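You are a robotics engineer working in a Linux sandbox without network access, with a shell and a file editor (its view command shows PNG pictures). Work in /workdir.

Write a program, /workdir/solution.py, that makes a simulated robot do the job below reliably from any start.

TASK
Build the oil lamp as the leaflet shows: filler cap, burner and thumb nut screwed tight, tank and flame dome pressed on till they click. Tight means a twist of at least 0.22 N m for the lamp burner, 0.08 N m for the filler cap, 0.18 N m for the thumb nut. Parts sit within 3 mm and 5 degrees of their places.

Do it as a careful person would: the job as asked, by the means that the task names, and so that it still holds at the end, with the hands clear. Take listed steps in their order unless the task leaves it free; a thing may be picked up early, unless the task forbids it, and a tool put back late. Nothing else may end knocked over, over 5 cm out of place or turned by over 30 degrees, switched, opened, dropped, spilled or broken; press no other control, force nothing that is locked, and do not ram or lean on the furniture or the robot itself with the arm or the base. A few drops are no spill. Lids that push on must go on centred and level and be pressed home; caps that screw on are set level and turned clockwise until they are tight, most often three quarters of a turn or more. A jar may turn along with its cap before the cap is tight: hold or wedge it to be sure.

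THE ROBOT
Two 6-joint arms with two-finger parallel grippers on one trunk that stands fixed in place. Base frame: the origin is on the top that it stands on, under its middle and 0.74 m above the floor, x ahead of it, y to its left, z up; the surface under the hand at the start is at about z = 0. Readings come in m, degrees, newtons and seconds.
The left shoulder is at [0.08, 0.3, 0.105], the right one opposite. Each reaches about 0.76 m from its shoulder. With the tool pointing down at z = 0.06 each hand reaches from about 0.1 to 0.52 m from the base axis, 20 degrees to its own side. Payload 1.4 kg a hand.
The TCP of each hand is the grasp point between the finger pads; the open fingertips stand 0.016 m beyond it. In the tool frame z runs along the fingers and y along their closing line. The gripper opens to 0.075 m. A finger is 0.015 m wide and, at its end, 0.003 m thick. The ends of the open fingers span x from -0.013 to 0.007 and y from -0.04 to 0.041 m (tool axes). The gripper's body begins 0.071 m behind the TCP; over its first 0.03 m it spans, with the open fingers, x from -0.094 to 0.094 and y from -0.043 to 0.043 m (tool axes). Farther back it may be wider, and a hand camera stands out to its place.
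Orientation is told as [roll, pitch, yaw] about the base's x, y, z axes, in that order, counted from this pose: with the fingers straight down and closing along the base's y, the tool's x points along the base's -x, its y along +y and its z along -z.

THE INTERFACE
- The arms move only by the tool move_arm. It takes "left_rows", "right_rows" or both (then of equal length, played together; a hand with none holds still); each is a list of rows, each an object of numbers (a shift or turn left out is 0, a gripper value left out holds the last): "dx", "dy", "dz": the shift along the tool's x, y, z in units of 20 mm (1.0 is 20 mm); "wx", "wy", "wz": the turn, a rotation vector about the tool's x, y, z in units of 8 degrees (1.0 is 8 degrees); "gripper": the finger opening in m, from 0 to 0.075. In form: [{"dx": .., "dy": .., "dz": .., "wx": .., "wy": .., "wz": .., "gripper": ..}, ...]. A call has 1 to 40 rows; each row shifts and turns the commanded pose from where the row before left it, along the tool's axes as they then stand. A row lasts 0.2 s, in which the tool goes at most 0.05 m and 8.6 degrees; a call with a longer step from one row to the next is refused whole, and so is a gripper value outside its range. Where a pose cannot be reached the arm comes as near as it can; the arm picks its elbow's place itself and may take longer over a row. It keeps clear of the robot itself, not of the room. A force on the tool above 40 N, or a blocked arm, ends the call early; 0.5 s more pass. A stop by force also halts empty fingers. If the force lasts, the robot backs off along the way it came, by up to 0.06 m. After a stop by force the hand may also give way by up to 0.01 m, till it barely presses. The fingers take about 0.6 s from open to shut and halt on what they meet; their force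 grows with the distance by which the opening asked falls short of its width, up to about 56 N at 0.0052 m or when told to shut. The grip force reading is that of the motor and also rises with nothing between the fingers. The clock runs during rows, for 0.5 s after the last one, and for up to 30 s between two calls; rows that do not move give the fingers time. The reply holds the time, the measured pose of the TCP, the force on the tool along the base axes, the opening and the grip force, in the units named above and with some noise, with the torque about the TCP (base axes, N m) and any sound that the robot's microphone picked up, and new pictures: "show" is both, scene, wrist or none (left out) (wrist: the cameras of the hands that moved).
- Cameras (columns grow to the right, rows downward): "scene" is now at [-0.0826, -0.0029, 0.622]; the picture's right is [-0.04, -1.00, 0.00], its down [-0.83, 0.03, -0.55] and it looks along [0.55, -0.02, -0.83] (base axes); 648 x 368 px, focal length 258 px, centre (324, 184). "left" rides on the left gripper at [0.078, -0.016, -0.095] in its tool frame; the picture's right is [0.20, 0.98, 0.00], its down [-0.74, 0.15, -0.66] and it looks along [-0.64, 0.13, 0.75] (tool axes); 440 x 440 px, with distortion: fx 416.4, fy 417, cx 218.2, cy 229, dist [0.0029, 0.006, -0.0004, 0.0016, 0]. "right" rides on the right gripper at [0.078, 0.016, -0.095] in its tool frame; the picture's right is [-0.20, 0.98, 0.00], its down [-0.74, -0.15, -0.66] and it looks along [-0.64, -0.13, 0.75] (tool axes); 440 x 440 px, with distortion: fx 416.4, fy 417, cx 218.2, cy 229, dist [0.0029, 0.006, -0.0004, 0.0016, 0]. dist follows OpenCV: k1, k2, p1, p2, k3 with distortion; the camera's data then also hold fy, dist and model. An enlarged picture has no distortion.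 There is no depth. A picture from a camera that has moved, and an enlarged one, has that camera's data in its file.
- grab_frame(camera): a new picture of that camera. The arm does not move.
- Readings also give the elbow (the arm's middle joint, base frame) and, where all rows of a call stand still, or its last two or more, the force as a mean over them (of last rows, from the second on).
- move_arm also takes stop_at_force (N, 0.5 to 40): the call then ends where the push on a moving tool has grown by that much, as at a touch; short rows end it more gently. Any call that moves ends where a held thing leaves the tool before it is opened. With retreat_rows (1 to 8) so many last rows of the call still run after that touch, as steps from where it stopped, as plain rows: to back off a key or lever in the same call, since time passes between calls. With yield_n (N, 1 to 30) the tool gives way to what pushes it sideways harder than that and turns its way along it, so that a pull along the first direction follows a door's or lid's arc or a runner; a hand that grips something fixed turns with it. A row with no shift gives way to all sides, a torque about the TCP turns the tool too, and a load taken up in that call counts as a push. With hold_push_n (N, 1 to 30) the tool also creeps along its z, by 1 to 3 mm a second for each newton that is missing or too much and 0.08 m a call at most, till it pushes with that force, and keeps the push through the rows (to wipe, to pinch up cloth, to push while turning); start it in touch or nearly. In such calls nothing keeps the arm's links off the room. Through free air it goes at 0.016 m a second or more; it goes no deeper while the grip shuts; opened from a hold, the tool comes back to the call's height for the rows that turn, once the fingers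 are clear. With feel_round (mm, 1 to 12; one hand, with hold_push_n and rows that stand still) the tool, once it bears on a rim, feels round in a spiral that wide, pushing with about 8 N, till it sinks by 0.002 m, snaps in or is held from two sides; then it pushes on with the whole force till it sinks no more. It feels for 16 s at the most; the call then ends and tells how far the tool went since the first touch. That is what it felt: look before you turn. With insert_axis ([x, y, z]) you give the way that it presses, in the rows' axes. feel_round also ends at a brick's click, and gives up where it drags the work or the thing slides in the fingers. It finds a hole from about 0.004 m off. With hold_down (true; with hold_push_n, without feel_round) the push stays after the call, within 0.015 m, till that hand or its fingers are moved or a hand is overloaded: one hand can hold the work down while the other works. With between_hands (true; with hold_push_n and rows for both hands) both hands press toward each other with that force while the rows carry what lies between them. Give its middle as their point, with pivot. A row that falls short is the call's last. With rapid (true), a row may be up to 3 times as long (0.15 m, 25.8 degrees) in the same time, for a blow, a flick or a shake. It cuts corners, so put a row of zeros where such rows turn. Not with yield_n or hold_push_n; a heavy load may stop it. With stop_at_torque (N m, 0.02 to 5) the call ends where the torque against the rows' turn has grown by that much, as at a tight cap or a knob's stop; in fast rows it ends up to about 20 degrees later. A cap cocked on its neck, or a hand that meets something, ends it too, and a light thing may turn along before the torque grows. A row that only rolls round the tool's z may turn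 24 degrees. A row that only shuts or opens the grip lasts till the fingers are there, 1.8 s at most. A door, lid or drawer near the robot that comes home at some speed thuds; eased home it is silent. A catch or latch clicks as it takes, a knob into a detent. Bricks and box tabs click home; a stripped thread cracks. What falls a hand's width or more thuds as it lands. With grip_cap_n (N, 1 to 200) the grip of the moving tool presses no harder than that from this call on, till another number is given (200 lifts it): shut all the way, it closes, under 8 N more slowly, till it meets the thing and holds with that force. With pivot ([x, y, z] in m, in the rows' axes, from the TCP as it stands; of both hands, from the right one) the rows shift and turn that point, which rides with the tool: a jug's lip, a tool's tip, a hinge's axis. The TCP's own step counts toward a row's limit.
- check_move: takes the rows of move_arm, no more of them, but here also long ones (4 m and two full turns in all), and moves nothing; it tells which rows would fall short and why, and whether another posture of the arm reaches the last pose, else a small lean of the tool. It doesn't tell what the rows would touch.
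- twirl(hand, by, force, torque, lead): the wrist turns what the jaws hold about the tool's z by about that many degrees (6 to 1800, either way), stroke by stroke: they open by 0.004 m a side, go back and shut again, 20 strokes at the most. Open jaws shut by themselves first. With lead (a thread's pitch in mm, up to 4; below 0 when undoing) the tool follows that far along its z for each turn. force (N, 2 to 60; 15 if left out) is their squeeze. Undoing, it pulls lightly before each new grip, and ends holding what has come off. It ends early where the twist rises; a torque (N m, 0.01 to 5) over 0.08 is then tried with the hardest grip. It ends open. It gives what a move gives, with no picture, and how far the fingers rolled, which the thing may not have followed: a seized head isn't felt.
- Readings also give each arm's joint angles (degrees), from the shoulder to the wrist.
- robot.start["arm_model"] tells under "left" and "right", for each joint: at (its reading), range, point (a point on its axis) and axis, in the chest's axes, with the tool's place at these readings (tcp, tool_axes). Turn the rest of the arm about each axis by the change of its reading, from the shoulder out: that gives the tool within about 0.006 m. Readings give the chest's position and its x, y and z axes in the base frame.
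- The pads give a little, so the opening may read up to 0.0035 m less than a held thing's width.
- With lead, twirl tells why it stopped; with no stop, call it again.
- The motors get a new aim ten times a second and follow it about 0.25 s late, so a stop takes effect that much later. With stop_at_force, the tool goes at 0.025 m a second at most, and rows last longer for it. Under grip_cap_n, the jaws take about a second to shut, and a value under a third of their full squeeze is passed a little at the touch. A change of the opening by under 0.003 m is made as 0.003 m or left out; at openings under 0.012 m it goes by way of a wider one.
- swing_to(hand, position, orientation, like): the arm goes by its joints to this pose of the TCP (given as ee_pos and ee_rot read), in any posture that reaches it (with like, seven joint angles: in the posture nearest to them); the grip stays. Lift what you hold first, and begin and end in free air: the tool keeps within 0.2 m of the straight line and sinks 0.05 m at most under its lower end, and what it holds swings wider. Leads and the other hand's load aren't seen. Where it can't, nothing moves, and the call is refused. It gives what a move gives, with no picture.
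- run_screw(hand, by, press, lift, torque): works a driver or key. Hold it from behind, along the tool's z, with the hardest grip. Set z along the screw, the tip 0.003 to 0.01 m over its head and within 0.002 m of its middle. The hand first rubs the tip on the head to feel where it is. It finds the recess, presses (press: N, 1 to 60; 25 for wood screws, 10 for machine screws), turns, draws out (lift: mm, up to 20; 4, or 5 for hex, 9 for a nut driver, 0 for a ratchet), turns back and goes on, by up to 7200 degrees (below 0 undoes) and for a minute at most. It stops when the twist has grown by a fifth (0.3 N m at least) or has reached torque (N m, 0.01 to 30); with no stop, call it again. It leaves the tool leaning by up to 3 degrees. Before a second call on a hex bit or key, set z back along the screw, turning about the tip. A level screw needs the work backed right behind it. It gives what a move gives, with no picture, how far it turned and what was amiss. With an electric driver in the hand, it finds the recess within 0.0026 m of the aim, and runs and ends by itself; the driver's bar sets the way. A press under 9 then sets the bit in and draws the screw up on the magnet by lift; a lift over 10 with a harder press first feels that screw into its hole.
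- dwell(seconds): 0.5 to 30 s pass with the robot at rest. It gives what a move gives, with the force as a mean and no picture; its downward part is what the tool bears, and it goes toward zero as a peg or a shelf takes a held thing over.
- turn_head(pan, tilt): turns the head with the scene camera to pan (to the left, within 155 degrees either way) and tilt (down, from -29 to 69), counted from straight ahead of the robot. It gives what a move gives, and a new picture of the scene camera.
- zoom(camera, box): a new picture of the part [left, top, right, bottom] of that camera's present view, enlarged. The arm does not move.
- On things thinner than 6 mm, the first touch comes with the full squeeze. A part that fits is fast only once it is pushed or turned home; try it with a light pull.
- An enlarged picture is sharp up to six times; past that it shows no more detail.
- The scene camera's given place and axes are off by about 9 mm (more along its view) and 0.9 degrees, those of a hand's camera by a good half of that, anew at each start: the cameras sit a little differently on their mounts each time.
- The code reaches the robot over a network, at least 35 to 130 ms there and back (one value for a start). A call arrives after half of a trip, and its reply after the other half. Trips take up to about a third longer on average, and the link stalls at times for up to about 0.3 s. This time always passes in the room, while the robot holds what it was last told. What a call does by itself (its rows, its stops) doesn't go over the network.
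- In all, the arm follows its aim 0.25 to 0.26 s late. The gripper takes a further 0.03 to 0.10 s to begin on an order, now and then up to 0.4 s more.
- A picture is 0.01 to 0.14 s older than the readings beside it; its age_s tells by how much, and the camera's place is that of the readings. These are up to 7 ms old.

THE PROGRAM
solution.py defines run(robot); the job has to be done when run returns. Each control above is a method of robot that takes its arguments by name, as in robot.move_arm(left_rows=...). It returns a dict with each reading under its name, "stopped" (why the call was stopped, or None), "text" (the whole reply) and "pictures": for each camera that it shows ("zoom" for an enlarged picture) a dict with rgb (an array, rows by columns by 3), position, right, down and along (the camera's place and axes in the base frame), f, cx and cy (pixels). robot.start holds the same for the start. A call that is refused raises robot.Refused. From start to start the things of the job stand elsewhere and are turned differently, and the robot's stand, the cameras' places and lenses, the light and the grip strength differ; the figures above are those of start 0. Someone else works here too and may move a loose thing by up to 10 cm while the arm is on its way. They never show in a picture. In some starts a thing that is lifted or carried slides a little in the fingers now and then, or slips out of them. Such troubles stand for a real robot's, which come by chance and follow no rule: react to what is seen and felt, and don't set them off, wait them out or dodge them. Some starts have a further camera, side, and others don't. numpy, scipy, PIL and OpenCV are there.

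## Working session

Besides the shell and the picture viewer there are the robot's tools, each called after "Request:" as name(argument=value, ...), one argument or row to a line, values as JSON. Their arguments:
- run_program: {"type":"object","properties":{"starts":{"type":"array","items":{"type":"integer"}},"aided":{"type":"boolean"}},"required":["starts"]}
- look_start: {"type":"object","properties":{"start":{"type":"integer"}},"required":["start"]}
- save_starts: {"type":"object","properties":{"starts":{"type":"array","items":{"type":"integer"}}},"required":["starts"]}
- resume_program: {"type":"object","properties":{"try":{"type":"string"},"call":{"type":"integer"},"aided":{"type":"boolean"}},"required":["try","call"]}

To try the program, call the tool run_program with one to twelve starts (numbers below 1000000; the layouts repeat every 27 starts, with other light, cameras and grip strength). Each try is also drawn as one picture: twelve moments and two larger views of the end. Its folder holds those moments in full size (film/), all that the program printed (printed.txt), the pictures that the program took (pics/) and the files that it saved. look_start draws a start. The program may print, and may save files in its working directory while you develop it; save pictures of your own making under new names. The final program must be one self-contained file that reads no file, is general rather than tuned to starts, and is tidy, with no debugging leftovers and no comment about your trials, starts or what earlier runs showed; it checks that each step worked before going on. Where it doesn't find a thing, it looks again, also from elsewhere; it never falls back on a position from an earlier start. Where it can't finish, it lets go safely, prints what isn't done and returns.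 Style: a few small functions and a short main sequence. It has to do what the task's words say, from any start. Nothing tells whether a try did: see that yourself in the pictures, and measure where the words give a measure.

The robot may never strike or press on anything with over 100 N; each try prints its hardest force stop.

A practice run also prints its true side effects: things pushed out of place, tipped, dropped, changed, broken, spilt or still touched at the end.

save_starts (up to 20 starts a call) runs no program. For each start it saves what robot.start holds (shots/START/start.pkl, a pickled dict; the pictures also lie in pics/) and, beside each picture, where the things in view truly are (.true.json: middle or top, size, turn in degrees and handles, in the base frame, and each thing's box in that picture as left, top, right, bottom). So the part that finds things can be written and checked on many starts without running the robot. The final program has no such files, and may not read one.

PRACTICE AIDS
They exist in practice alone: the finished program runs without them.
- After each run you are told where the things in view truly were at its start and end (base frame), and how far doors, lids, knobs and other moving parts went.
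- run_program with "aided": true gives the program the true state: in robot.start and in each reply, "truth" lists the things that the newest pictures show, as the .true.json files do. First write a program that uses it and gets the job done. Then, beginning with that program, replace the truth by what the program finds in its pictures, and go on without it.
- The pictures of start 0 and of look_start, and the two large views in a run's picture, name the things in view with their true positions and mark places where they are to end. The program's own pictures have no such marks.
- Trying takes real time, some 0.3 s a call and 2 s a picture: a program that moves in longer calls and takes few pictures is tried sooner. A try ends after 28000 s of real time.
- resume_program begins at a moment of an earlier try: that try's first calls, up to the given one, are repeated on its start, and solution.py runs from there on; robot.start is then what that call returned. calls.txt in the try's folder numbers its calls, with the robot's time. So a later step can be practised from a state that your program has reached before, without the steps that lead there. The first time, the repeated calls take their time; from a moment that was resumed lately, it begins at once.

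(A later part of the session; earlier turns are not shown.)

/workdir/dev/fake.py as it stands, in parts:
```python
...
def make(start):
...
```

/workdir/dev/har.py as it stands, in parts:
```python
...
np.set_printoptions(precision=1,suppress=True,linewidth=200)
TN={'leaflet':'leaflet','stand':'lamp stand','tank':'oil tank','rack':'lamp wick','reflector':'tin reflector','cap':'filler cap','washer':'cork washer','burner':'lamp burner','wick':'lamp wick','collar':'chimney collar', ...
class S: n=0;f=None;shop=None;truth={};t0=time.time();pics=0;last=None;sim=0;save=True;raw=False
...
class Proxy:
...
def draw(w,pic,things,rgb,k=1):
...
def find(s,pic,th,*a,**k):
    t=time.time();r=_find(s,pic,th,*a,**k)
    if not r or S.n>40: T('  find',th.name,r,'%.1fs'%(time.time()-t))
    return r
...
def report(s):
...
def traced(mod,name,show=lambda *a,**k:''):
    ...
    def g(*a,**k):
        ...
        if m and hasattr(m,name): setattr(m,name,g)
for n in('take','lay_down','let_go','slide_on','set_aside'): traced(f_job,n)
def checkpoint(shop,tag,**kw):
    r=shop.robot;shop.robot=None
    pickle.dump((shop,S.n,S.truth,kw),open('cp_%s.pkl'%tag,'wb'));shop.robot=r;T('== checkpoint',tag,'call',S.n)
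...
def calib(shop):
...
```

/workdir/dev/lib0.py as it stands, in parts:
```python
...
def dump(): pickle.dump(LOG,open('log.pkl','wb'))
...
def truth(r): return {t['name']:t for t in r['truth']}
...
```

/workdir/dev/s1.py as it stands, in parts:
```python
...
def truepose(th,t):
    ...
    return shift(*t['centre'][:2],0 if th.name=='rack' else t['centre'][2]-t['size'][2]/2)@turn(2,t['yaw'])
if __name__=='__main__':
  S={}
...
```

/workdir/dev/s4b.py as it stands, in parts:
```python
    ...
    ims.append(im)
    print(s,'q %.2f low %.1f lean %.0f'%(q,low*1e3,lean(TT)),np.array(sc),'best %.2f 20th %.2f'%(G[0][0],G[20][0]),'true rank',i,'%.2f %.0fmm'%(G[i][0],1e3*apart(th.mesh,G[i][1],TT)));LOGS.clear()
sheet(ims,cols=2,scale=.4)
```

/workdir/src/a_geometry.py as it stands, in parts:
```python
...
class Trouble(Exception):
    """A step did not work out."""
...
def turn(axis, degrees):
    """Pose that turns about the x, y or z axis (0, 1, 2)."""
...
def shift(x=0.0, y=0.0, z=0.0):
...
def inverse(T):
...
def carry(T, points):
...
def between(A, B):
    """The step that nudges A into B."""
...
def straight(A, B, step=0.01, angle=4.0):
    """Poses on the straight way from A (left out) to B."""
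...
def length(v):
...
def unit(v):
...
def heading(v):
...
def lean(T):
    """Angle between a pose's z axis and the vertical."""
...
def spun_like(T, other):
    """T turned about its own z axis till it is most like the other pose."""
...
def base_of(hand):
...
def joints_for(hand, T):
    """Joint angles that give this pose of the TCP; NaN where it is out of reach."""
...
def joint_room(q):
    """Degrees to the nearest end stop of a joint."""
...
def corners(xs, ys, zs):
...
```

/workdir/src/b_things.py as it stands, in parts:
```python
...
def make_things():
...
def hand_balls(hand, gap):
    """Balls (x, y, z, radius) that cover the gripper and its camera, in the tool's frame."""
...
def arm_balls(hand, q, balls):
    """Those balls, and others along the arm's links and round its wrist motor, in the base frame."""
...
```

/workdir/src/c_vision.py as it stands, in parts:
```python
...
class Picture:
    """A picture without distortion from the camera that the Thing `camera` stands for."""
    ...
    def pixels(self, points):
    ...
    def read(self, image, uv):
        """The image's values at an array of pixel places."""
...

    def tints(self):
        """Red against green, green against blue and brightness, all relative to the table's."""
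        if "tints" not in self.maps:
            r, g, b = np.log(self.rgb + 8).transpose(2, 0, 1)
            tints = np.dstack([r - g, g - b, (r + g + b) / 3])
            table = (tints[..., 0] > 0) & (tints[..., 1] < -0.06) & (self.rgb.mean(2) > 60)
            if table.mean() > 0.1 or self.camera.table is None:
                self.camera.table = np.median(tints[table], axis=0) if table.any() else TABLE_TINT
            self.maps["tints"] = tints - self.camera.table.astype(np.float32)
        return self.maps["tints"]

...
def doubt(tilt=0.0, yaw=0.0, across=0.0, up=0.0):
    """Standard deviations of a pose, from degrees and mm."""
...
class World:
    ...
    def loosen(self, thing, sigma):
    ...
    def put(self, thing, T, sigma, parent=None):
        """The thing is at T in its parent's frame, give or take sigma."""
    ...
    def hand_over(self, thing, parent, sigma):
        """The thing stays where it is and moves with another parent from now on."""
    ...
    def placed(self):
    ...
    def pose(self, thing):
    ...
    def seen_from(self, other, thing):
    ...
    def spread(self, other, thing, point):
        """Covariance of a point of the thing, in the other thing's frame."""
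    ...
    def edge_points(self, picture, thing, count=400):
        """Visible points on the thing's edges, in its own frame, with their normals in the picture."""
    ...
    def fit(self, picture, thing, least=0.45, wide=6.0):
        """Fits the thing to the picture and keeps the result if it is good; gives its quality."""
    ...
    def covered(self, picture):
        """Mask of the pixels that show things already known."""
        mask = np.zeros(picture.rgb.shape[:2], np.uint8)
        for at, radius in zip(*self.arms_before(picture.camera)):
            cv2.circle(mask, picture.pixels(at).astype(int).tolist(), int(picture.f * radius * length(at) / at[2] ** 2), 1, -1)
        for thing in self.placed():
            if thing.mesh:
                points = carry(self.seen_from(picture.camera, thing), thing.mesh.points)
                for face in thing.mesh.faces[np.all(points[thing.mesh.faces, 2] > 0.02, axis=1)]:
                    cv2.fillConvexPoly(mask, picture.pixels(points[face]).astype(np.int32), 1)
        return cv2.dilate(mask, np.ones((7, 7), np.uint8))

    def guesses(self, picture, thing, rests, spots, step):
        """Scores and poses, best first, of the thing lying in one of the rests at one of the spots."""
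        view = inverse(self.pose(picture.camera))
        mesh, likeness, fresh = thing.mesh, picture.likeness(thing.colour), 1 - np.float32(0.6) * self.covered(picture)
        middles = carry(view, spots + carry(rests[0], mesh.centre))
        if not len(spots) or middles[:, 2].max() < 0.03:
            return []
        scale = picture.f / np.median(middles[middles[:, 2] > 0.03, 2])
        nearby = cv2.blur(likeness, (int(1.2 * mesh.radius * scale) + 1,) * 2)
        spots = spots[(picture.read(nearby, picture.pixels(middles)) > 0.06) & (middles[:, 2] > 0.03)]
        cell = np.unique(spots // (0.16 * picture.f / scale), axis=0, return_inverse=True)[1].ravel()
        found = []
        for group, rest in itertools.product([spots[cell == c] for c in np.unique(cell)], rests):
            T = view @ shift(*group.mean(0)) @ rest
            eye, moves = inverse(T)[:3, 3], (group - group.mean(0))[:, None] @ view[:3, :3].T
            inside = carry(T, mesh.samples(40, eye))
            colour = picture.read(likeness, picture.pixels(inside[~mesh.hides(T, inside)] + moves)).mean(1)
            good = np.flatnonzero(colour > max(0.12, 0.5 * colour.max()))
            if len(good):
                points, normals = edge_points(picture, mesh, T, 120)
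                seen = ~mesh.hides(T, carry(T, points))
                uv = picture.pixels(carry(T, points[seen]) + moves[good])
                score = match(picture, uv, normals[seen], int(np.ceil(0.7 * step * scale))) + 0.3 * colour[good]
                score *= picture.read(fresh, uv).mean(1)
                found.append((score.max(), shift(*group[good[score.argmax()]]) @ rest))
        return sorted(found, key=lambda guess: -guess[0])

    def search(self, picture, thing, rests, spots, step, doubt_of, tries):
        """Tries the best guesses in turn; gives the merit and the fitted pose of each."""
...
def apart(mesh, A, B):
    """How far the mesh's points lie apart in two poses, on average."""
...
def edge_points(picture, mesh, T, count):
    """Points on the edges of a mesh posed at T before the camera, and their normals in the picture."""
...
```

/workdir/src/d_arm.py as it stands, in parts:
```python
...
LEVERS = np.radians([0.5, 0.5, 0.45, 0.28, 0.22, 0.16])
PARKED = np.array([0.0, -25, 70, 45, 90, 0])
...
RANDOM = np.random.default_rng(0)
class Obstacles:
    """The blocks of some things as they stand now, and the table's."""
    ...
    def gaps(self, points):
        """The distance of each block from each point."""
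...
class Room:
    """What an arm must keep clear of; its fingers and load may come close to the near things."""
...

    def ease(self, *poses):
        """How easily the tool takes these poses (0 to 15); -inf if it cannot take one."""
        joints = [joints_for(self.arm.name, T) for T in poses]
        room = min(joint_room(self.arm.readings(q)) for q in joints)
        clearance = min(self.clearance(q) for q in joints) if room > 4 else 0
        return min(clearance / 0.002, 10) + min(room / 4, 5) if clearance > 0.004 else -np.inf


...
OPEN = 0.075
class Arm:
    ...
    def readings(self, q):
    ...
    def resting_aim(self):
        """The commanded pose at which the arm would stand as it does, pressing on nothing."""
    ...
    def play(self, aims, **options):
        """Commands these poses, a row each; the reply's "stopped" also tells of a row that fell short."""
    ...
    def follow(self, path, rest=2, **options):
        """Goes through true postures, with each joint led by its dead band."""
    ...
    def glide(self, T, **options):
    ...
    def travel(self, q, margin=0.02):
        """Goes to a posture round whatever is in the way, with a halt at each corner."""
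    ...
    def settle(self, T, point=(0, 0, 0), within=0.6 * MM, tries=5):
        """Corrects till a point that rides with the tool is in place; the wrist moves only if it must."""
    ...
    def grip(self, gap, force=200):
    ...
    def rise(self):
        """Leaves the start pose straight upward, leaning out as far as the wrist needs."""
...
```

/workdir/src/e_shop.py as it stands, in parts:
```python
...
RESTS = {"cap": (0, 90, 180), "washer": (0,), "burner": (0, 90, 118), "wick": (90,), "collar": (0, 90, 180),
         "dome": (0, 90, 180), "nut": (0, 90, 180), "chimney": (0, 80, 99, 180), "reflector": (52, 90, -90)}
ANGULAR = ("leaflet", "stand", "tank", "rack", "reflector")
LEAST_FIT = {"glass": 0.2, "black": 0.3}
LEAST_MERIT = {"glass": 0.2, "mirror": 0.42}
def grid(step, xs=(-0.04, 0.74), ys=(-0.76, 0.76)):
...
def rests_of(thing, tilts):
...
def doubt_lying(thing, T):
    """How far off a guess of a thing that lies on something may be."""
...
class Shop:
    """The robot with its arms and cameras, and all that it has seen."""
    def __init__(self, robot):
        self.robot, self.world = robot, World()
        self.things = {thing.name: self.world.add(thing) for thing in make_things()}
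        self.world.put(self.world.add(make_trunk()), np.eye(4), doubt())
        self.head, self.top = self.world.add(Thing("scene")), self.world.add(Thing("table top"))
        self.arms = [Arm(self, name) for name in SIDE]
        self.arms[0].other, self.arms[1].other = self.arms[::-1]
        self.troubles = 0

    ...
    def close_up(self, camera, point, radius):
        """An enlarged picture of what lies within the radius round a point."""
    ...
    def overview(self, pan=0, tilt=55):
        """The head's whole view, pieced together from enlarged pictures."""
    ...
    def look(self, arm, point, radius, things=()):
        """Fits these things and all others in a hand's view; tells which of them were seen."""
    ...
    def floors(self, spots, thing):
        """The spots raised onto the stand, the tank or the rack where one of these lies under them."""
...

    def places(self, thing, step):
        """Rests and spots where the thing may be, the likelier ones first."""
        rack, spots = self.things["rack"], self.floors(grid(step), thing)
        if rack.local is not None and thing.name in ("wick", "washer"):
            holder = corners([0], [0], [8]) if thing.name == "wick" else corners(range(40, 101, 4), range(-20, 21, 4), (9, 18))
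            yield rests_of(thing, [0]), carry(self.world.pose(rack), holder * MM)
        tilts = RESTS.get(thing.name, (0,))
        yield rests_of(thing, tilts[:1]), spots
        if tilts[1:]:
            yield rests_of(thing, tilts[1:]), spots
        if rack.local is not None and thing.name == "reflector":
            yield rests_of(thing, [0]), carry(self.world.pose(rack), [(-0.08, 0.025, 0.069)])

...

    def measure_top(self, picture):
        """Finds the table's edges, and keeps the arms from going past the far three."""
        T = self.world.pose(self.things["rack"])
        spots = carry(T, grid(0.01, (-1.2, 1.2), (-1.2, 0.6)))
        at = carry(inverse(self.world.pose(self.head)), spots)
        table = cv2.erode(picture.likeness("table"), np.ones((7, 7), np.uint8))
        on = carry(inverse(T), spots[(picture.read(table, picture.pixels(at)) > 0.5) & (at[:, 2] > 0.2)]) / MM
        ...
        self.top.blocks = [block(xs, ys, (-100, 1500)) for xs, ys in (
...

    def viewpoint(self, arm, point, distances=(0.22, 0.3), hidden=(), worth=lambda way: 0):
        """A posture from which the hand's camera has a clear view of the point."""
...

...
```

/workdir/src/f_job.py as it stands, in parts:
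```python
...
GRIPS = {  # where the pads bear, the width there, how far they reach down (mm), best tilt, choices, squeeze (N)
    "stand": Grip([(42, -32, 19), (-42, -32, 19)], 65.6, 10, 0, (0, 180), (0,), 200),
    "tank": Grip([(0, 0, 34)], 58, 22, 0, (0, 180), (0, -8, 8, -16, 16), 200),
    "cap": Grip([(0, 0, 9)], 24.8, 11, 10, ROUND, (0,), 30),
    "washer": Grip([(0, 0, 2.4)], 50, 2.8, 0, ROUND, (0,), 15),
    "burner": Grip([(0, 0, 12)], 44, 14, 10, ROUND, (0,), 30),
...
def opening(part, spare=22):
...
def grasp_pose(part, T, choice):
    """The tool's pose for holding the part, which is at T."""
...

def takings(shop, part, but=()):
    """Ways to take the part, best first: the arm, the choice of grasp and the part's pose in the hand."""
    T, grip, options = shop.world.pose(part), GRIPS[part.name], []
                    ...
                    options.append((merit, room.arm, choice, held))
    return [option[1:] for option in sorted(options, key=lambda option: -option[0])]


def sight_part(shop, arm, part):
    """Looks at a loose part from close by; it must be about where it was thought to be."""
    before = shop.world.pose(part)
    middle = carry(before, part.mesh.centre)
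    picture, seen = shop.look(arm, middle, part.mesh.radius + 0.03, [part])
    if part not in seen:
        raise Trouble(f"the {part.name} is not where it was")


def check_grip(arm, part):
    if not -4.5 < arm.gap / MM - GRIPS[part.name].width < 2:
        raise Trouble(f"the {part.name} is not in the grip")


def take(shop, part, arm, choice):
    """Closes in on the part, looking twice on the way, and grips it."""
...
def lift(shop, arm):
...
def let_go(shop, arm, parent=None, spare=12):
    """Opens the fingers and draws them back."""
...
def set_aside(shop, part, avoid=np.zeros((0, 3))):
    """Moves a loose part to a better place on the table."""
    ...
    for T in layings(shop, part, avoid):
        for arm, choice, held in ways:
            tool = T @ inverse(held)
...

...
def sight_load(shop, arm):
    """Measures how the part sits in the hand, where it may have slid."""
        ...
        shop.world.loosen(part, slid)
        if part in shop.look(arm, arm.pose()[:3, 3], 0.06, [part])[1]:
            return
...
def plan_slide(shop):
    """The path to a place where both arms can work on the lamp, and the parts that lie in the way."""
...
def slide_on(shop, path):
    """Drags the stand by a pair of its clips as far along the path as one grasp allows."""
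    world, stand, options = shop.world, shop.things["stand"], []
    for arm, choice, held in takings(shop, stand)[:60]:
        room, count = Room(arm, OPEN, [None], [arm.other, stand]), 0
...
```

View /tmp/o.png

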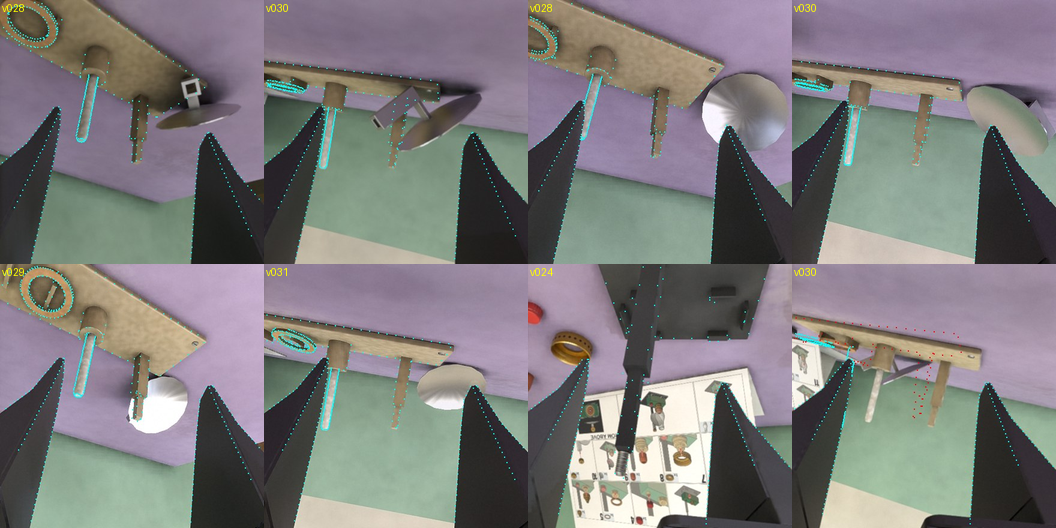

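```bash
cd /workdir; python3 - <<'EOF'
p='src/c_vision.py';s=open(p).read()
s=s.replace('''    def tints(self):
        """Red against green''','''    def erase(self, uv):
        """Wipes out the edges at these pixels, so that no other thing is matched to them."""
        keep = np.ones(self.rgb.shape[:2], np.float32)
        keep[uv[:, 1].astype(int), uv[:, 0].astype(int)] = 0
        keep = cv2.erode(keep, np.ones((5, 5), np.uint8))[..., None]
        self.slopes, self.maps = [slopes * keep for slopes in self.slopes], {"tints": self.tints()}

    def tints(self):
        """Red against green''')
s=s.replace('''        """Mask of the pixels that show things already known."""''','''        """Mask of the pixels that show the arms or a known thing on which nothing lies."""''')
s=s.replace('''            if thing.mesh:
                points = carry(self.seen_from(picture.camera, thing), thing.mesh.points)
                for face''','''            if thing.mesh and thing.name != "rack":
                points = carry(self.seen_from(picture.camera, thing), thing.mesh.points)
                for face''')
s=s.replace('''    def guesses(self, picture, thing, rests, spots, step):''','''    def explain(self, picture, thing):
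        """Takes a known thing's edges out of the picture."""
        points = self.edge_points(picture, thing, int(8000 * thing.mesh.radius) + 300)[0]
        picture.erase(picture.pixels(carry(self.seen_from(picture.camera, thing), points)))

    def guesses(self, picture, thing, rests, spots, step):''')
open(p,'w').write(s)
EOF
cat > dev/r1.py <<'EOF'
"""reflector search test on saved overviews"""
from har import *
from s1 import truepose
def load(run,s):
    pre,d,tr=pickle.load(open('/workdir/runs/%s_start%d/ov.pkl'%(run,s),'rb'));w=pickle.loads(pre)
    shop=Shop.__new__(Shop);shop.world=w;shop.things={t.name:w.things[t.name] for t in make_things()};shop.head=w.things['scene'];shop.top=w.things['table top'];shop.troubles=0
    for n in make_things(): shop.things[n.name].mesh=n.mesh;shop.things[n.name].blocks=n.blocks
    S.truth=tr
    return shop,Picture(shop.head,d),d,tr
if __name__=='__main__':
  ims=[]
  for s in map(int,sys.argv[2:]):
    shop,pic,d,tr=load(sys.argv[1],s);w=shop.world
    for th in shop.things.values():
        if th.name=='leaflet': continue
        w.put(th,truepose(th,tr[TN[th.name]]),doubt(10,10,5,5) if th.name in('reflector','washer') else doubt(0,.5,.5));q=w.fit(pic,th,0)
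    TT=w.pose(th);uv=pic.pixels(carry(w.seen_from(shop.head,th),th.mesh.centre)).astype(int);th.local=None
    for t in w.placed():
        if t.mesh: w.explain(pic,t)
    peg=carry(w.pose(shop.things['rack']),(-.08,.025,0));spots=grid(.007);spots=spots[length(spots-peg)<.25]
    t0=time.time();rests=rests_of(th,[52]);G=w.guesses(pic,th,rests,spots,.005);t1=time.time();i=np.argmin([apart(th.mesh,g[1],TT) for g in G[:400]])
    R=w.search(pic,th,rests,spots,.005,doubt_lying,25)
    print(s,'q %.2f lean %.0f dist %.0f'%(q,lean(TT),1e3*length(TT[:2,3]-peg[:2])),'best %.2f 20th %.2f'%(G[0][0],G[20][0]),'true rank',i,'%.2f %.0fmm'%(G[i][0],1e3*apart(th.mesh,G[i][1],TT)),'%.1fs'%(t1-t0),[('%.2f'%m,int(1e3*apart(th.mesh,X,TT))) for m,X in R[:5]])
    w.put(th,R[0][1],doubt());im=draw(w,pic,[(th,1)],d['rgb']);ims.append(np.pad(im,((120,120),(120,120),(0,0)))[uv[1]:uv[1]+240,uv[0]:uv[0]+240])
  Image.fromarray(np.hstack(ims)).save('/tmp/o.png')
EOF
cd dev; python3 r1.py 015 0 1 2 3 4 6
```

```text
0 q 0.59 lean 44 dist 67 best 0.75 20th 0.62 true rank 9 0.67 11mm 1.7s [('0.52', 10), ('0.45', 6), ('0.37', 14), ('0.24', 21), ('0.21', 60)]
1 q 0.82 lean 53 dist 118 best 1.07 20th 0.61 true rank 1 1.07 4mm 1.6s [('0.81', 9), ('0.81', 5), ('0.77', 19), ('0.76', 18), ('0.22', 48)]
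2 q 0.62 lean 100 dist 164 best 0.64 20th 0.58 true rank 168 0.38 20mm 1.9s [('0.44', 38), ('0.29', 47), ('0.28', 51), ('0.21', 52)]
3 q 0.76 lean 52 dist 109 best 0.90 20th 0.73 true rank 2 0.84 3mm 1.6s [('0.71', 6), ('0.67', 8), ('0.39', 17), ('0.32', 23), ('0.30', 20)]
4 q 0.63 lean 52 dist 102 best 0.72 20th 0.54 true rank 0 0.72 2mm 1.5s [('0.61', 1), ('0.60', 0), ('0.20', 161)]
6 q 0.60 lean 52 dist 135 best 0.84 20th 0.65 true rank 1 0.83 4mm 1.8s [('0.58', 3), ('0.58', 0), ('0.21', 11)]
```

View /tmp/o.png

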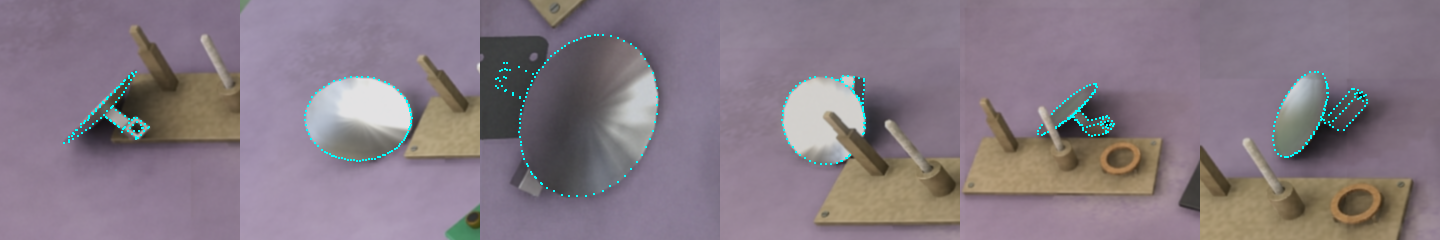

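```bash
cd /workdir; python3 - <<'EOF'
p='src/e_shop.py';s=open(p).read()
a=s.index('    def places(self');b=s.index('    def measure_top')
s=s[:a]+'''    def places(self, thing, spots):
        """Rests and spots where the thing may be, the likelier ones first, each with its weight."""
        rack, tilts = self.things["rack"], RESTS.get(thing.name, (0,))
        if rack.local is not None and thing.name in HOLDERS:
            holder = carry(self.world.pose(rack), HOLDERS[thing.name] * MM)
            yield rests_of(thing, [0]), holder, 1
            near = length(spots - holder[0])[:] < 0.25
            if thing.name == "reflector" and not near.all():
                yield from itertools.islice(self.places(thing, spots[near]), 1, None)
        yield rests_of(thing, tilts[:1]), spots, 1
        for tilt in tilts[1:]:
            yield rests_of(thing, [tilt]), spots, 1 if thing.name == "reflector" else 0.7

    def find(self, picture, thing, around=None):
        """Searches the picture for a thing, all over the table or round a point."""
        step, best, thing.local = 0.007 if thing.name in ANGULAR else 0.004, (0, None), None
        spots, least = self.floors(grid(step), thing), LEAST_MERIT.get(thing.colour, 0.3)
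        if around is not None:
            spots = spots[length(spots - around)[:] < 0.16]
        for rests, spots, weight in self.places(thing, spots):
            found = self.world.search(picture, thing, rests, spots, step, doubt_lying, 20 if thing.colour == "mirror" else 8)
            best = max([best, *((weight * merit, T) for merit, T in found)], key=lambda result: result[0])
            if best[0] > 1.3 * least:
                break
        if best[0] > least:
            self.world.put(thing, best[1], doubt_lying(thing, best[1]))
            self.world.fit(picture, thing, 0.2)
            self.world.explain(picture, thing)
        return thing.local is not None

    def missing(self):
        return [thing for thing in self.things.values() if thing.local is None]

'''+s[b:]
s=s.replace('[:] <',' <')
s=s.replace('''LEAST_FIT = {"glass": 0.2, "black": 0.3}''','''HOLDERS = {"wick": corners([0], [0], [8]), "washer": corners(range(40, 101, 4), range(-20, 21, 4), (9, 18)),
           "reflector": corners([-80], [25], [69])}
LEAST_FIT = {"glass": 0.25}''')
a=s.index('    def viewpoint(self')
s=s[:a]+'''    def viewpoint(self, room, point, distances, hidden=(), worth=lambda way: 0):
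        """The merit of the posture from which a hand's camera has the best view of the point, and that posture."""
        arm, sight = room.arm, Obstacles(self.world, [thing for thing in self.world.placed() if thing not in hidden])
        eye, ray = arm.camera.local[:3, 3], unit(arm.camera.local[:3, 2] + (0.12, 0, 0.1))
        outward, options = heading(point - base_of(arm.name)), [(-np.inf, None)]
        for yaw, tilt, distance in itertools.product(range(-105, 106, 15), range(-30, 51, 10), distances):
            T = turn(2, outward + yaw) @ turn(1, -tilt) @ DOWN
            way = T[:3, :3] @ ray
            T[:3, 3] = point - distance * way - T[:3, :3] @ eye
            ease = room.ease(T, scale=2)
            if ease > 5:
                line = point - np.arange(0.04, distance, 0.015)[:, None] * way
                clear = min(sight.gaps(line)[1:].min(), (cdist(line, room.others[:, :3]) - room.others[:, 3]).min())
                options.append((ease + min(clear, 0.025) / 0.002 + worth(way) + RANDOM.normal(0, 0.3), joints_for(arm.name, T)))
        return max(options, key=lambda option: option[0])

    def turn_to(self, room, point, distances, **wishes):
        """Takes an arm to a viewpoint; tells whether there is one."""
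        q = self.viewpoint(room, point, distances, **wishes)[1]
        if q is not None:
            room.arm.travel(q, 0.035)
        return q is not None

    def park(self, *arms):
        for arm in arms:
            if length((arm.joints() - PARKED) * LEVERS) > 0.05:
                arm.travel(PARKED)

    def survey(self):
        """Confirms every thing where it was, or finds it anew."""
        self.park(*self.arms)
        picture = self.overview()
        for thing in self.things.values():
            if thing.local is not None and (self.fit(picture, thing) or thing.mounted or thing.name == "rack"):
                self.world.explain(picture, thing)
            else:
                self.find(picture, thing)
        if self.top.local is None and self.things["rack"].local is not None:
            self.measure_top(picture)

    def take_bearings(self, picture):
        """Fits the things in a hand's view, starting from the one that most others agree with."""
        world, things = self.world, [thing for thing in self.things.values() if thing.local is not None and thing.name != "leaflet"]
        saved = world.x, world.P
        results = [(0.55, *saved)]
        for first in things:
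            if self.fit(picture, first):
                results.append((sum(self.fit(picture, thing) for thing in things if thing is not first), world.x, world.P))
            world.x, world.P = saved
        agreement, world.x, world.P = max(results, key=lambda result: result[0])
        return agreement > 0.55

    def scan(self, arm, needed=0):
        """Looks over the table with a hand till nothing is missing and so many views have given bearings."""
        for x, y in ((0.32, 0.05), (0.36, 0.28), (0.2, 0.15), (0.45, 0.1), (0.45, 0.52), (0.2, 0.5), (0.3, -0.1), (0.58, 0.3)):
            point = np.array([x, -SIDE[arm.name] * y, 0])
            if (needed > 0 or self.missing()) and self.turn_to(Room(arm), point, (0.32, 0.38, 0.44), worth=lambda way: -8 * way[2]):
                picture = self.close_up(arm.camera, point, 1.0)
                needed -= self.take_bearings(picture)
                if self.missing():
                    self.explain(picture)
                    for thing in self.missing():
                        self.find(picture, thing, point)
        self.park(arm)

    def explain(self, picture):
        for thing in self.world.placed():
            if thing.mesh:
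                self.world.explain(picture, thing)

    def get_ready(self):
        """Measures each hand's camera against its fingers, clears the view and looks round."""
        for arm in self.arms:
            for gap in (0.02, OPEN):
                arm.grip(gap)
                self.look(arm, arm.pose()[:3, 3], 1.0)
            arm.rise()
        self.survey()
        for arm in self.arms:
            self.scan(arm, 3)
'''
open(p,'w').write(s)

p='src/d_arm.py';s=open(p).read()
s=s.replace('''    def ease(self, *poses):
        """How easily the tool takes these poses (0 to 15); -inf if it cannot take one."""
        joints = [joints_for(self.arm.name, T) for T in poses]
        room = min(joint_room(self.arm.readings(q)) for q in joints)
        clearance = min(self.clearance(q) for q in joints) if room > 4 else 0
        return''','''    def ease(self, *poses, scale=1):
        """How easily the tool takes these poses (0 to 15); -inf if it cannot take one."""
        joints = [joints_for(self.arm.name, T) for T in poses]
        room = min(joint_room(self.arm.readings(q)) for q in joints)
        clearance = min(self.clearance(q) for q in joints) / scale if room > 4 else 0
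        return''')
open(p,'w').write(s)

p='src/f_job.py';s=open(p).read()
a=s.index('def sight_part');b=s.index('def check_grip')
s=s[:a]+'''def sight_part(shop, arm, part):
    """Looks at a loose part from close by; if it is not where it should be, it is searched for round there."""
    middle = carry(shop.world.pose(part), part.mesh.centre)
    if part not in shop.look(arm, middle, part.mesh.radius + 0.03, [part])[1]:
        picture, part.local = shop.close_up(arm.camera, middle, 1.0), None
        shop.explain(picture)
        shop.find(picture, part, middle * (1, 1, 0))
        raise Trouble(f"the {part.name} is not where it was")


'''+s[b:]
s=s.replace('''        if part in shop.look(arm, arm.pose()[:3, 3], 0.06, [part])[1]:''','''        if part in shop.look(arm, arm.pose()[:3, 3], 0.03 + part.mesh.radius, [part])[1]:''')
s=s.replace('''def takings(shop, part, but=()):
    """Ways to take the part, best first: the arm, the choice of grasp and the part's pose in the hand."""''','''def takings(shop, part, but=()):
    """Ways to take the part, best first: the merit, the arm, the choice of grasp and the part's pose in the hand."""''')
s=s.replace('''    return [option[1:] for option in sorted(options, key=lambda option: -option[0])]''','''    return sorted(options, key=lambda option: -option[0])''')
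s=s.replace('for arm, choice, held in ways:','for _, arm, choice, held in ways:').replace('for arm, choice, held in takings(shop, stand)[:60]:','for _, arm, choice, held in takings(shop, stand)[:60]:')
open(p,'w').write(s)
EOF
cat > src/g_mount.py <<'EOF'
from f_job import *


# ---------------------------------------------------------------- mounting

Step = collections.namedtuple("Step", "host seat entry clear thread twist click")
STEPS = {  # the seat on the host; heights above it where the part enters, is clear, meets a thread (mm); N m; click
    "tank": Step("stand", (0, -32, 10), 14, 30, 0, 0, True),
    "cap": Step("tank", (46, 0, 50), 10, 25, 4, 0.08, False),
    "washer": Step("tank", (-16, 0, 50), 16, 30, 0, 0, False),
    "burner": Step("tank", (-16, 0, 53.5), 12.5, 28, 4, 0.22, False),
    "wick": Step("burner", (0, 0, -51.5), 96, 108, 0, 0, False),
    "collar": Step("burner", (0, 0, 18), 6, 46, 0, 0, False),
    "dome": Step("burner", (0, 0, 24), 10, 40, 0, 0, True),
    "reflector": Step("stand", (-16, 61, 151), 60, 72, 0, 0, False),
    "nut": Step("stand", (-16, 61, 199), 12, 26, 6, 0.18, False),
    "chimney": Step("collar", (0, 0, 4), 16, 52, 0, 0, False),
}
SPINS = np.arange(0, 360, 5)


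def host_of(shop, part):
    return shop.things[STEPS[part.name].host]


def seat_of(shop, part):
    return shop.world.pose(host_of(shop, part)) @ shift(*np.multiply(STEPS[part.name].seat, MM))


def off_seat(shop, part):
    """How far the part is beside and above its seat (mm), and how far it is turned out of it."""
    T = inverse(seat_of(shop, part)) @ shop.world.pose(part)
    return length(T[:2, 3]) / MM, T[2, 3] / MM, max(lean(T), abs(heading(T[:, 0])) * (part.name in ANGULAR))


def lamp_room(shop, arm, part):
    lamp = [thing for thing in shop.things.values() if thing.mounted or thing.name == "stand"]
    return Room(arm, opening(part, 12), lamp, [arm.other, part], loaded=False)


def mountings(shop, room, part, held):
    """The merit of mounting a part that is held so, and the tool's best pose for it with the part in its seat."""
    step, seat = STEPS[part.name], seat_of(shop, part)
    tools = [seat @ turn(2, spin) @ inverse(held) for spin in ([0] if part.name in ANGULAR else SPINS)]
    eases = np.array([room.ease(tool, tool @ shift(z=-0.035), shift(z=step.clear * MM) @ tool) for tool in tools])
    if step.twist:
        eases += sum(np.cumprod([np.roll(eases > 2, way * k) for k in range(1, 13)], axis=0).sum(0) for way in (1, -1)) / 3
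    eases += 0.3 * (np.maximum(np.roll(eases, 2), 0) + np.maximum(np.roll(eases, -2), 0))
    return eases.max(), tools[eases.argmax()]


def plan_mount(shop, part):
    """The best arm and grasp for taking the part and mounting it, if there is one."""
    rooms, merits, options = {arm: lamp_room(shop, arm, part) for arm in shop.arms}, {}, [(-np.inf, None, None)]
    for merit, arm, choice, held in takings(shop, part):
        key = arm, choice[0], choice[1] * (part.name in ANGULAR), *choice[2:]
        if key not in merits:
            merits[key] = mountings(shop, rooms[arm], part, held)[0]
        options.append((merit + merits[key], arm, choice))
    return max(options, key=lambda option: option[0])[1:]


class Mounting:
    """Brings the part in an arm's grip into its seat, watched by both hands."""

    def __init__(self, shop, arm):
        self.shop, self.world, self.arm, self.part = shop, shop.world, arm, arm.load
        self.step, self.host, self.watchers = STEPS[arm.load.name], host_of(shop, arm.load), [arm]
        merit, self.planned = mountings(shop, lamp_room(shop, arm, self.part), self.part, self.held())
        if merit < 0:
            raise Trouble(f"the {self.part.name} cannot be mounted as it is held")

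    def held(self):
        return self.world.seen_from(self.arm.hand, self.part)

    def goal(self, height):
        """The tool's pose that has the part so many mm above its seat."""
        seat = seat_of(self.shop, self.part)
        seat = seat if self.part.name in ANGULAR else spun_like(seat, self.planned @ self.held())
        return seat @ shift(z=height * MM) @ inverse(self.held())

    def height(self):
        return off_seat(self.shop, self.part)[1]

    def mouth(self):
        return carry(seat_of(self.shop, self.part), (0, 0, self.step.entry * MM))

    def watch(self):
        """Measures the part against its host from each watching hand."""
        self.world.loosen(self.part, doubt(0.3, 0.3, 0.3, 0.3))
        self.world.loosen(self.host, doubt(0.05, 0.1, 0.2, 0.1))
        radius = min(0.03 + length(self.part.mesh.points[:, :2]).max(), 0.09)
        seen = [thing for arm in self.watchers for thing in self.shop.look(arm, self.mouth(), radius, [self.host, self.part])[1]]
        if not any(thing.mounted or thing.name == "stand" for thing in seen):
            raise Trouble("the lamp is not where it was")
        check_grip(self.arm, self.part)

    def call_watcher(self):
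        """Brings the other hand's camera to look across the line of sight of this one's."""
        arm, room = self.arm, Room(self.arm.other)
        lower = arm_balls(arm.name, joints_for(arm.name, self.goal(0)), hand_balls(arm.name, OPEN))
        room.others = np.vstack([room.others, lower])
        own = unit((self.mouth() - self.world.pose(arm.camera)[:3, 3]) * (1, 1, 0))
        lamp = [thing for thing in self.shop.things.values() if thing.mounted or thing is self.part]
        if self.shop.turn_to(room, self.mouth(), (0.2, 0.25, 0.3), hidden=lamp,
                             worth=lambda way: 8 * abs(np.cross(own, way)[2]) + 4 * way[2]):
            self.watchers.append(arm.other)

    def line_up(self, height):
        self.arm.glide(self.goal(height))
        for _ in range(3):
            self.watch()
            if off_seat(self.shop, self.part)[0] < 0.5:
                return
            self.arm.settle(self.goal(height), self.held()[:3, 3], 0.4 * MM)

    def approach(self):
        arm = self.arm
        self.shop.park(arm.other)
        arm.travel(joints_for(arm.name, self.goal(self.step.clear + 8)))
        sight_load(self.shop, arm)
        self.watch()
        self.call_watcher()
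        self.watch()
        self.line_up(self.step.clear)

    def push(self, height, force):
        """Goes straight down toward that height till the push has grown by the force."""
        down = shift(z=(height - self.height()) * MM) @ self.arm.pose()
        return self.arm.follow(self.arm.line(down, 0.004), stop_at_force=force)

    def relax(self):
        self.arm.play(straight(self.arm.aim, self.arm.resting_aim()))

    def insert(self):
        """Lowers the part till it is in its seat, or on the thread or the catch."""
        deep = self.step.thread + (self.step.entry - 3 if self.step.click else 1.5)
        for attempt in range(4):
            self.line_up(self.step.entry + 3)
            self.push(-1.5, 8)
            if self.height() < deep:
                return
            self.relax()
        raise Trouble(f"the {self.part.name} does not go in")

    def press(self):
        reply = self.push(-12, 30)
        self.relax()

    def stroke(self, degrees, sink=0.0, step=4.0, **options):
        """Turns the tool about the part's axis; gives the reply."""
        axis, tool = self.world.pose(self.part), self.arm.pose()
        shares = np.linspace(0, 1, int(abs(degrees) / step) + 2)[1:]
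        poses = [axis @ shift(z=-sink * MM) @ turn(2, share * degrees) @ inverse(axis) @ tool for share in shares]
        return self.arm.follow([joints_for(self.arm.name, T) for T in poses], **options)

    def free_turn(self, way):
        """How far the tool can turn that way about the part's axis."""
        room, axis, tool = lamp_room(self.shop, self.arm, self.part), self.world.pose(self.part), self.arm.pose()
        free = itertools.takewhile(lambda a: room.ease(axis @ turn(2, way * a) @ inverse(axis) @ tool) > 2, range(5, 121, 5))
        return way * max(free, default=0)

    def screw(self):
        arm, part, turned = self.arm, self.part, 0
        self.shop.park(arm.other)
        self.watchers = [arm]
        while turned < 2000:
            before = arm.pose()
            reply = self.stroke(self.free_turn(-1), 1.0, stop_at_torque=self.step.twist + 0.05)
            turned -= np.degrees(between(before, arm.pose())[2])
            self.relax()
            if reply["stopped"]:
                return
            self.world.hand_over(part, self.host, doubt(0.5, 0.5, 0.5, 0.5))
            arm.grip(opening(part, 10))
            self.stroke(self.free_turn(1), step=7.0)
            arm.grip(0, GRIPS[part.name].force)
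            self.world.hand_over(part, arm.hand, doubt(0.5, 0.5, 0.5, 0.5))
        raise Trouble(f"the {part.name} does not get tight")

    def finish(self):
        """Lets go and checks the part's place."""
        let_go(self.shop, self.arm, self.host)
        self.watch_done()

    def watch_done(self):
        middle = carry(self.world.pose(self.part), self.part.mesh.centre)
        for arm in self.watchers:
            self.shop.look(arm, middle, self.part.mesh.radius + 0.03, [self.host, self.part])
        self.part.mounted = True


def mount(shop, part):
    arm, choice = plan_mount(shop, part)
    if arm is None:
        return set_aside(shop, part)
    take(shop, part, arm, choice)
    lift(shop, arm)
    job = Mounting(shop, arm)
    job.approach()
    job.insert()
    if job.step.click:
        job.press()
    if job.step.twist:
        job.screw()
    job.relax()
    job.finish()


def place_stand(shop):
    path, blockers, swept = plan_slide(shop)
    for part in blockers:
        set_aside(shop, part, swept)
    while len(path) > 1:
        path = slide_on(shop, path)
EOF
cat > dev/fake2.py <<'EOF'
"""mount feasibility over the stand's target grid"""
from fake import *
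shop=make(0);w=shop.world;TH=shop.things
for n,t in TH.items():
    if n not in('stand',): t.local=None
for spot in grid(.05,(.19,.3),(-.12,.09)):
    w.put(TH['stand'],shift(*spot)@turn(2,heading(spot-base_of('left'))-62),doubt());o=[]
    for n in STEPS: TH[n].local=None;TH[n].mounted=False
    for n,st in STEPS.items():
        p=TH[n];g=GRIPS[n];r=[]
        for arm in shop.arms:
            room=lamp_room(shop,arm,p);ok=[]
            for tilt in range(-20,91,10):
              for yaw in (g.yaws if n in ANGULAR else [0]):
                held=inverse(grasp_pose(p,np.eye(4),(g.points[0],yaw,tilt,0)));m=mountings(shop,room,p,held)[0]
                if m>0: ok.append((m,tilt))
            r.append('%s%d..%d/%d'%(arm.name[0].upper(),min(t for _,t in ok),max(t for _,t in ok),max(ok)[0]) if ok else '-')
        o.append(n[:3]+' '+' '.join(r));w.put(p,shift(*np.multiply(st.seat,MM)),doubt(),TH[st.host]);p.mounted=True
    print(np.round(spot[:2],2).tolist(),' | '.join(o),flush=True)
EOF
cd dev; time timeout 550 python3 fake2.py
```

```text
Traceback (most recent call last):
  File "/workdir/dev/fake2.py", line 15, in <module>
    held=inverse(grasp_pose(p,np.eye(4),(g.points[0],yaw,tilt,0)));m=mountings(shop,room,p,held)[0]
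                                                                     ~~~~~~~~~^^^^^^^^^^^^^^^^^^
  File "/workdir/src/g_mount.py", line 48, in mountings
    eases += 0.3 * (np.maximum(np.roll(eases, 2), 0) + np.maximum(np.roll(eases, -2), 0))
numpy._core._exceptions._UFuncOutputCastingError: Cannot cast ufunc 'add' output from dtype('float64') to dtype('int64') with casting rule 'same_kind'

real	0m0.608s
user	0m0.571s
sys	0m0.107s
```

```bash
cd /workdir; sed -i 's/return min(clearance \/ 0.002, 10) + min(room \/ 4, 5)/return min(clearance \/ 0.002, 10.0) + min(room \/ 4, 5.0)/' src/d_arm.py; cd dev; time timeout 550 python3 fake2.py
```

```text
[0.19, -0.12] tan L-20..50/24 R-20..40/24 | cap L0..70/35 R-20..60/36 | was L-20..70/24 R-20..70/24 | bur L-20..70/36 R-20..70/36 | wic L30..90/24 R20..80/24 | col L-20..80/24 R-20..70/24 | dom L-20..90/24 R-20..80/24 | ref L50..70/24 - | nut L40..90/35 R30..80/32 | chi L40..90/24 R30..80/24
[0.19, -0.07] tan L-20..50/24 R-10..50/24 | cap L0..70/35 R-10..70/36 | was L-20..70/24 R-20..70/24 | bur L-20..70/36 R-20..70/36 | wic L20..90/24 R20..80/24 | col L-20..80/24 R-20..70/24 | dom L-20..90/24 R-10..80/24 | ref L40..70/24 - | nut L30..90/35 R30..90/34 | chi L30..90/24 R30..90/24
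[0.19, -0.02] tan L-20..50/24 R-10..50/24 | cap L0..70/36 R-10..70/36 | was L-20..70/24 R-10..70/24 | bur L-20..70/36 R-10..70/36 | wic L20..90/24 R20..80/24 | col L-20..80/24 R-10..80/24 | dom L-20..90/24 R-10..80/24 | ref L30..70/24 - | nut L30..90/35 R30..90/35 | chi L30..90/24 R30..90/24
[0.19, 0.03] tan L-20..50/24 R0..50/24 | cap L-10..70/36 R-10..70/36 | was L-20..70/24 R-10..70/24 | bur L-20..70/36 R-10..70/35 | wic L20..80/24 R30..80/24 | col L-20..80/24 R-10..80/24 | dom L-20..80/24 R-10..80/24 | ref L30..70/24 - | nut L30..90/35 R30..90/35 | chi L30..90/24 R30..90/24
[0.19, 0.08] tan L-20..50/24 R0..50/24 | cap L-10..70/36 R0..70/35 | was L-20..70/24 R-10..70/24 | bur L-20..70/36 R-10..70/36 | wic L20..70/23 R30..80/24 | col L-20..70/24 R-10..80/24 | dom L-20..70/24 R20..80/24 | ref L30..70/24 - | nut L30..90/35 R30..90/36 | chi L30..70/24 R40..90/24
[0.24, -0.12] tan L-20..50/24 R-10..50/24 | cap L-10..70/36 R-20..70/36 | was L-20..70/24 R-20..70/24 | bur L-20..70/36 R-20..70/36 | wic L30..90/24 R20..80/24 | col L-20..80/24 R-20..80/24 | dom L-20..90/24 R-20..80/24 | ref L50..70/24 - | nut L40..90/36 R30..90/34 | chi L40..90/24 R30..90/24
[0.24, -0.07] tan L-20..50/24 R-10..50/24 | cap L-10..70/36 R-20..70/36 | was L-20..70/24 R-20..70/24 | bur L-20..70/36 R-20..70/36 | wic L20..90/24 R20..90/24 | col L-20..80/24 R-20..80/24 | dom L-20..90/24 R-20..90/24 | ref L40..70/24 - | nut L40..90/36 R30..90/35 | chi L30..90/24 R30..90/24
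[0.24, -0.02] tan L-20..50/24 R-10..50/24 | cap L-20..70/36 R-20..70/36 | was L-20..70/24 R-20..70/24 | bur L-20..70/36 R-20..70/36 | wic L20..90/24 R20..90/24 | col L-20..80/24 R-20..80/24 | dom L-20..90/24 R-20..80/24 | ref L40..70/24 - | nut L30..90/36 R30..90/35 | chi L30..90/24 R30..90/24
[0.24, 0.03] tan L-20..50/24 R0..50/24 | cap L-20..70/36 R-20..70/36 | was L-20..70/24 R-20..70/24 | bur L-20..70/36 R-20..70/36 | wic L20..80/24 R30..80/24 | col L-20..80/24 R-20..80/24 | dom L-20..80/24 R-20..80/24 | ref L30..70/24 - | nut L30..90/35 R30..90/36 | chi L30..90/24 R40..90/24
[0.24, 0.08] tan L-20..50/24 R10..50/24 | cap L-20..70/36 R-20..70/36 | was L-20..70/24 R-20..70/24 | bur L-20..70/36 R-20..70/36 | wic L20..80/24 R30..80/24 | col L-20..80/24 R-20..80/24 | dom L-20..80/24 R-20..80/24 | ref L30..70/24 - | nut L30..90/35 R30..90/36 | chi L30..80/24 R40..90/24
[0.29, -0.12] tan L-20..50/24 R-10..50/24 | cap L-20..70/36 R-20..70/36 | was L-20..70/24 R-20..70/24 | bur L-20..70/36 R-20..70/36 | wic L30..90/24 R20..80/24 | col L-20..80/24 R-20..80/24 | dom L-20..90/24 R-20..80/24 | ref L50..70/24 - | nut L50..90/36 R30..90/35 | chi L40..90/24 R30..90/24
[0.29, -0.07] tan L-20..50/24 R-10..50/24 | cap L-20..70/36 R-20..70/36 | was L-20..70/24 R-20..70/24 | bur L-20..70/36 R-20..70/36 | wic L30..90/24 R20..90/24 | col L-20..80/24 R-20..80/24 | dom L-20..90/24 R-20..90/24 | ref L40..70/24 - | nut L40..90/36 R30..90/35 | chi L40..90/24 R30..90/24
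[0.29, -0.02] tan L-20..50/24 R0..50/24 | cap L-20..70/36 R-20..70/36 | was L-20..70/24 R-20..70/24 | bur L-20..70/36 R-20..70/36 | wic L20..90/24 R20..90/24 | col L-20..80/24 R-20..80/24 | dom L-20..90/24 R-20..90/24 | ref L40..70/24 - | nut L30..90/36 R30..90/36 | chi L30..90/24 R30..90/24
[0.29, 0.03] tan L-20..50/24 R0..50/24 | cap L-20..70/36 R-20..70/36 | was L-20..70/24 R-20..70/24 | bur L-20..70/36 R-20..70/36 | wic L20..90/24 R30..90/24 | col L-20..80/24 R-20..80/24 | dom L-20..90/24 R-20..90/24 | ref L40..70/24 - | nut L30..90/36 R30..90/36 | chi L30..90/24 R40..90/24
[0.29, 0.08] tan L-20..50/24 R10..50/24 | cap L-20..70/36 R-20..70/36 | was L-20..70/24 R-20..70/24 | bur L-20..70/36 R-20..70/36 | wic L20..80/24 R30..90/24 | col L-20..80/24 R-20..80/24 | dom L-20..80/24 R-20..90/24 | ref L30..70/24 - | nut L30..90/35 R40..90/36 | chi L30..90/24 R40..90/24
real	1m54.677s
user	1m54.544s
sys	0m0.044s
```

```bash
cd /workdir; python3 - <<'EOF'
p='dev/har.py';s=open(p).read()
s=s.replace('''def checkpoint(shop''','''_bear=Shop.take_bearings
def take_bearings(s,pic):
    x=s.world.x;data=S.data;ok=_bear(s,pic);w=s.world;sv=w.x,w.P;FITS.clear()
    seen=[(t,s.fit(pic,t)) for t in s.things.values() if t.local is not None and t.name!='leaflet'];w.x,w.P=sv
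    T('  #%d bearings'%S.n,pic.camera.name,ok,', '.join(f for _,f in FITS))
    Image.fromarray(draw(w,pic,seen,data['rgb'])).save('v%03d.jpg'%S.n,quality=88)
    if S.raw: pickle.dump((pickle.dumps(w),pic.camera.name,data,[]),open('raw%03d.pkl'%S.n,'wb'))
    return ok
Shop.take_bearings=take_bearings
def rel(job):
    X=inverse(seat_of(job.shop,job.part))@job.world.pose(job.part);sd=np.sqrt(np.diag(job.world.spread(job.host,job.part,(0,0,0))))
    tr=S.truth.get(TN[job.part.name]);th=S.truth.get(TN[job.host.name])
    return 'rel %s lean %.1f yaw %.1f sd %s'%(X[:3,3]*1e3,lean(X),heading(X[:,0]),(sd*1e3).round(2).tolist())
def traced_m(name):
    f=getattr(Mounting,name)
    def g(s,*a,**k):
        r=f(s,*a,**k);T('  <',name,*[round(x,1) for x in a if np.isscalar(x)],rel(s));return r
    setattr(Mounting,name,g)
for n in('watch','push','stroke','relax','finish'): traced_m(n)
def checkpoint(shop''')
s=s.replace("for n in('take','lay_down','let_go','slide_on','set_aside'): traced(f_job,n)","for n in('take','lay_down','let_go','slide_on','set_aside'): traced(f_job,n)\ntraced(g_mount,'mount')")
s=s.replace("if not r or S.n>40: T(","if not r or S.n>23 or time.time()-t>6: T(")
open(p,'w').write(s)
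EOF
cat > solution.py <<'EOF'
import sys; sys.path.insert(0,'/workdir/dev')
from har import *
def run(robot):
    shop=Shop(Proxy(robot))
    try:
        shop.get_ready();calib(shop);T(report(shop));checkpoint(shop,'ready')
        for k in range(3):
            try: place_stand(shop);break
            except Trouble as e: T('TROUBLE',e);shop.survey()
        checkpoint(shop,'stand')
        for n in STEPS:
            for k in range(3):
                if not shop.things[n].mounted: mount(shop,shop.things[n])
            checkpoint(shop,n)
    except Exception:
        import traceback;T(traceback.format_exc()[-700:])
EOF
```

```text
(no output)
```

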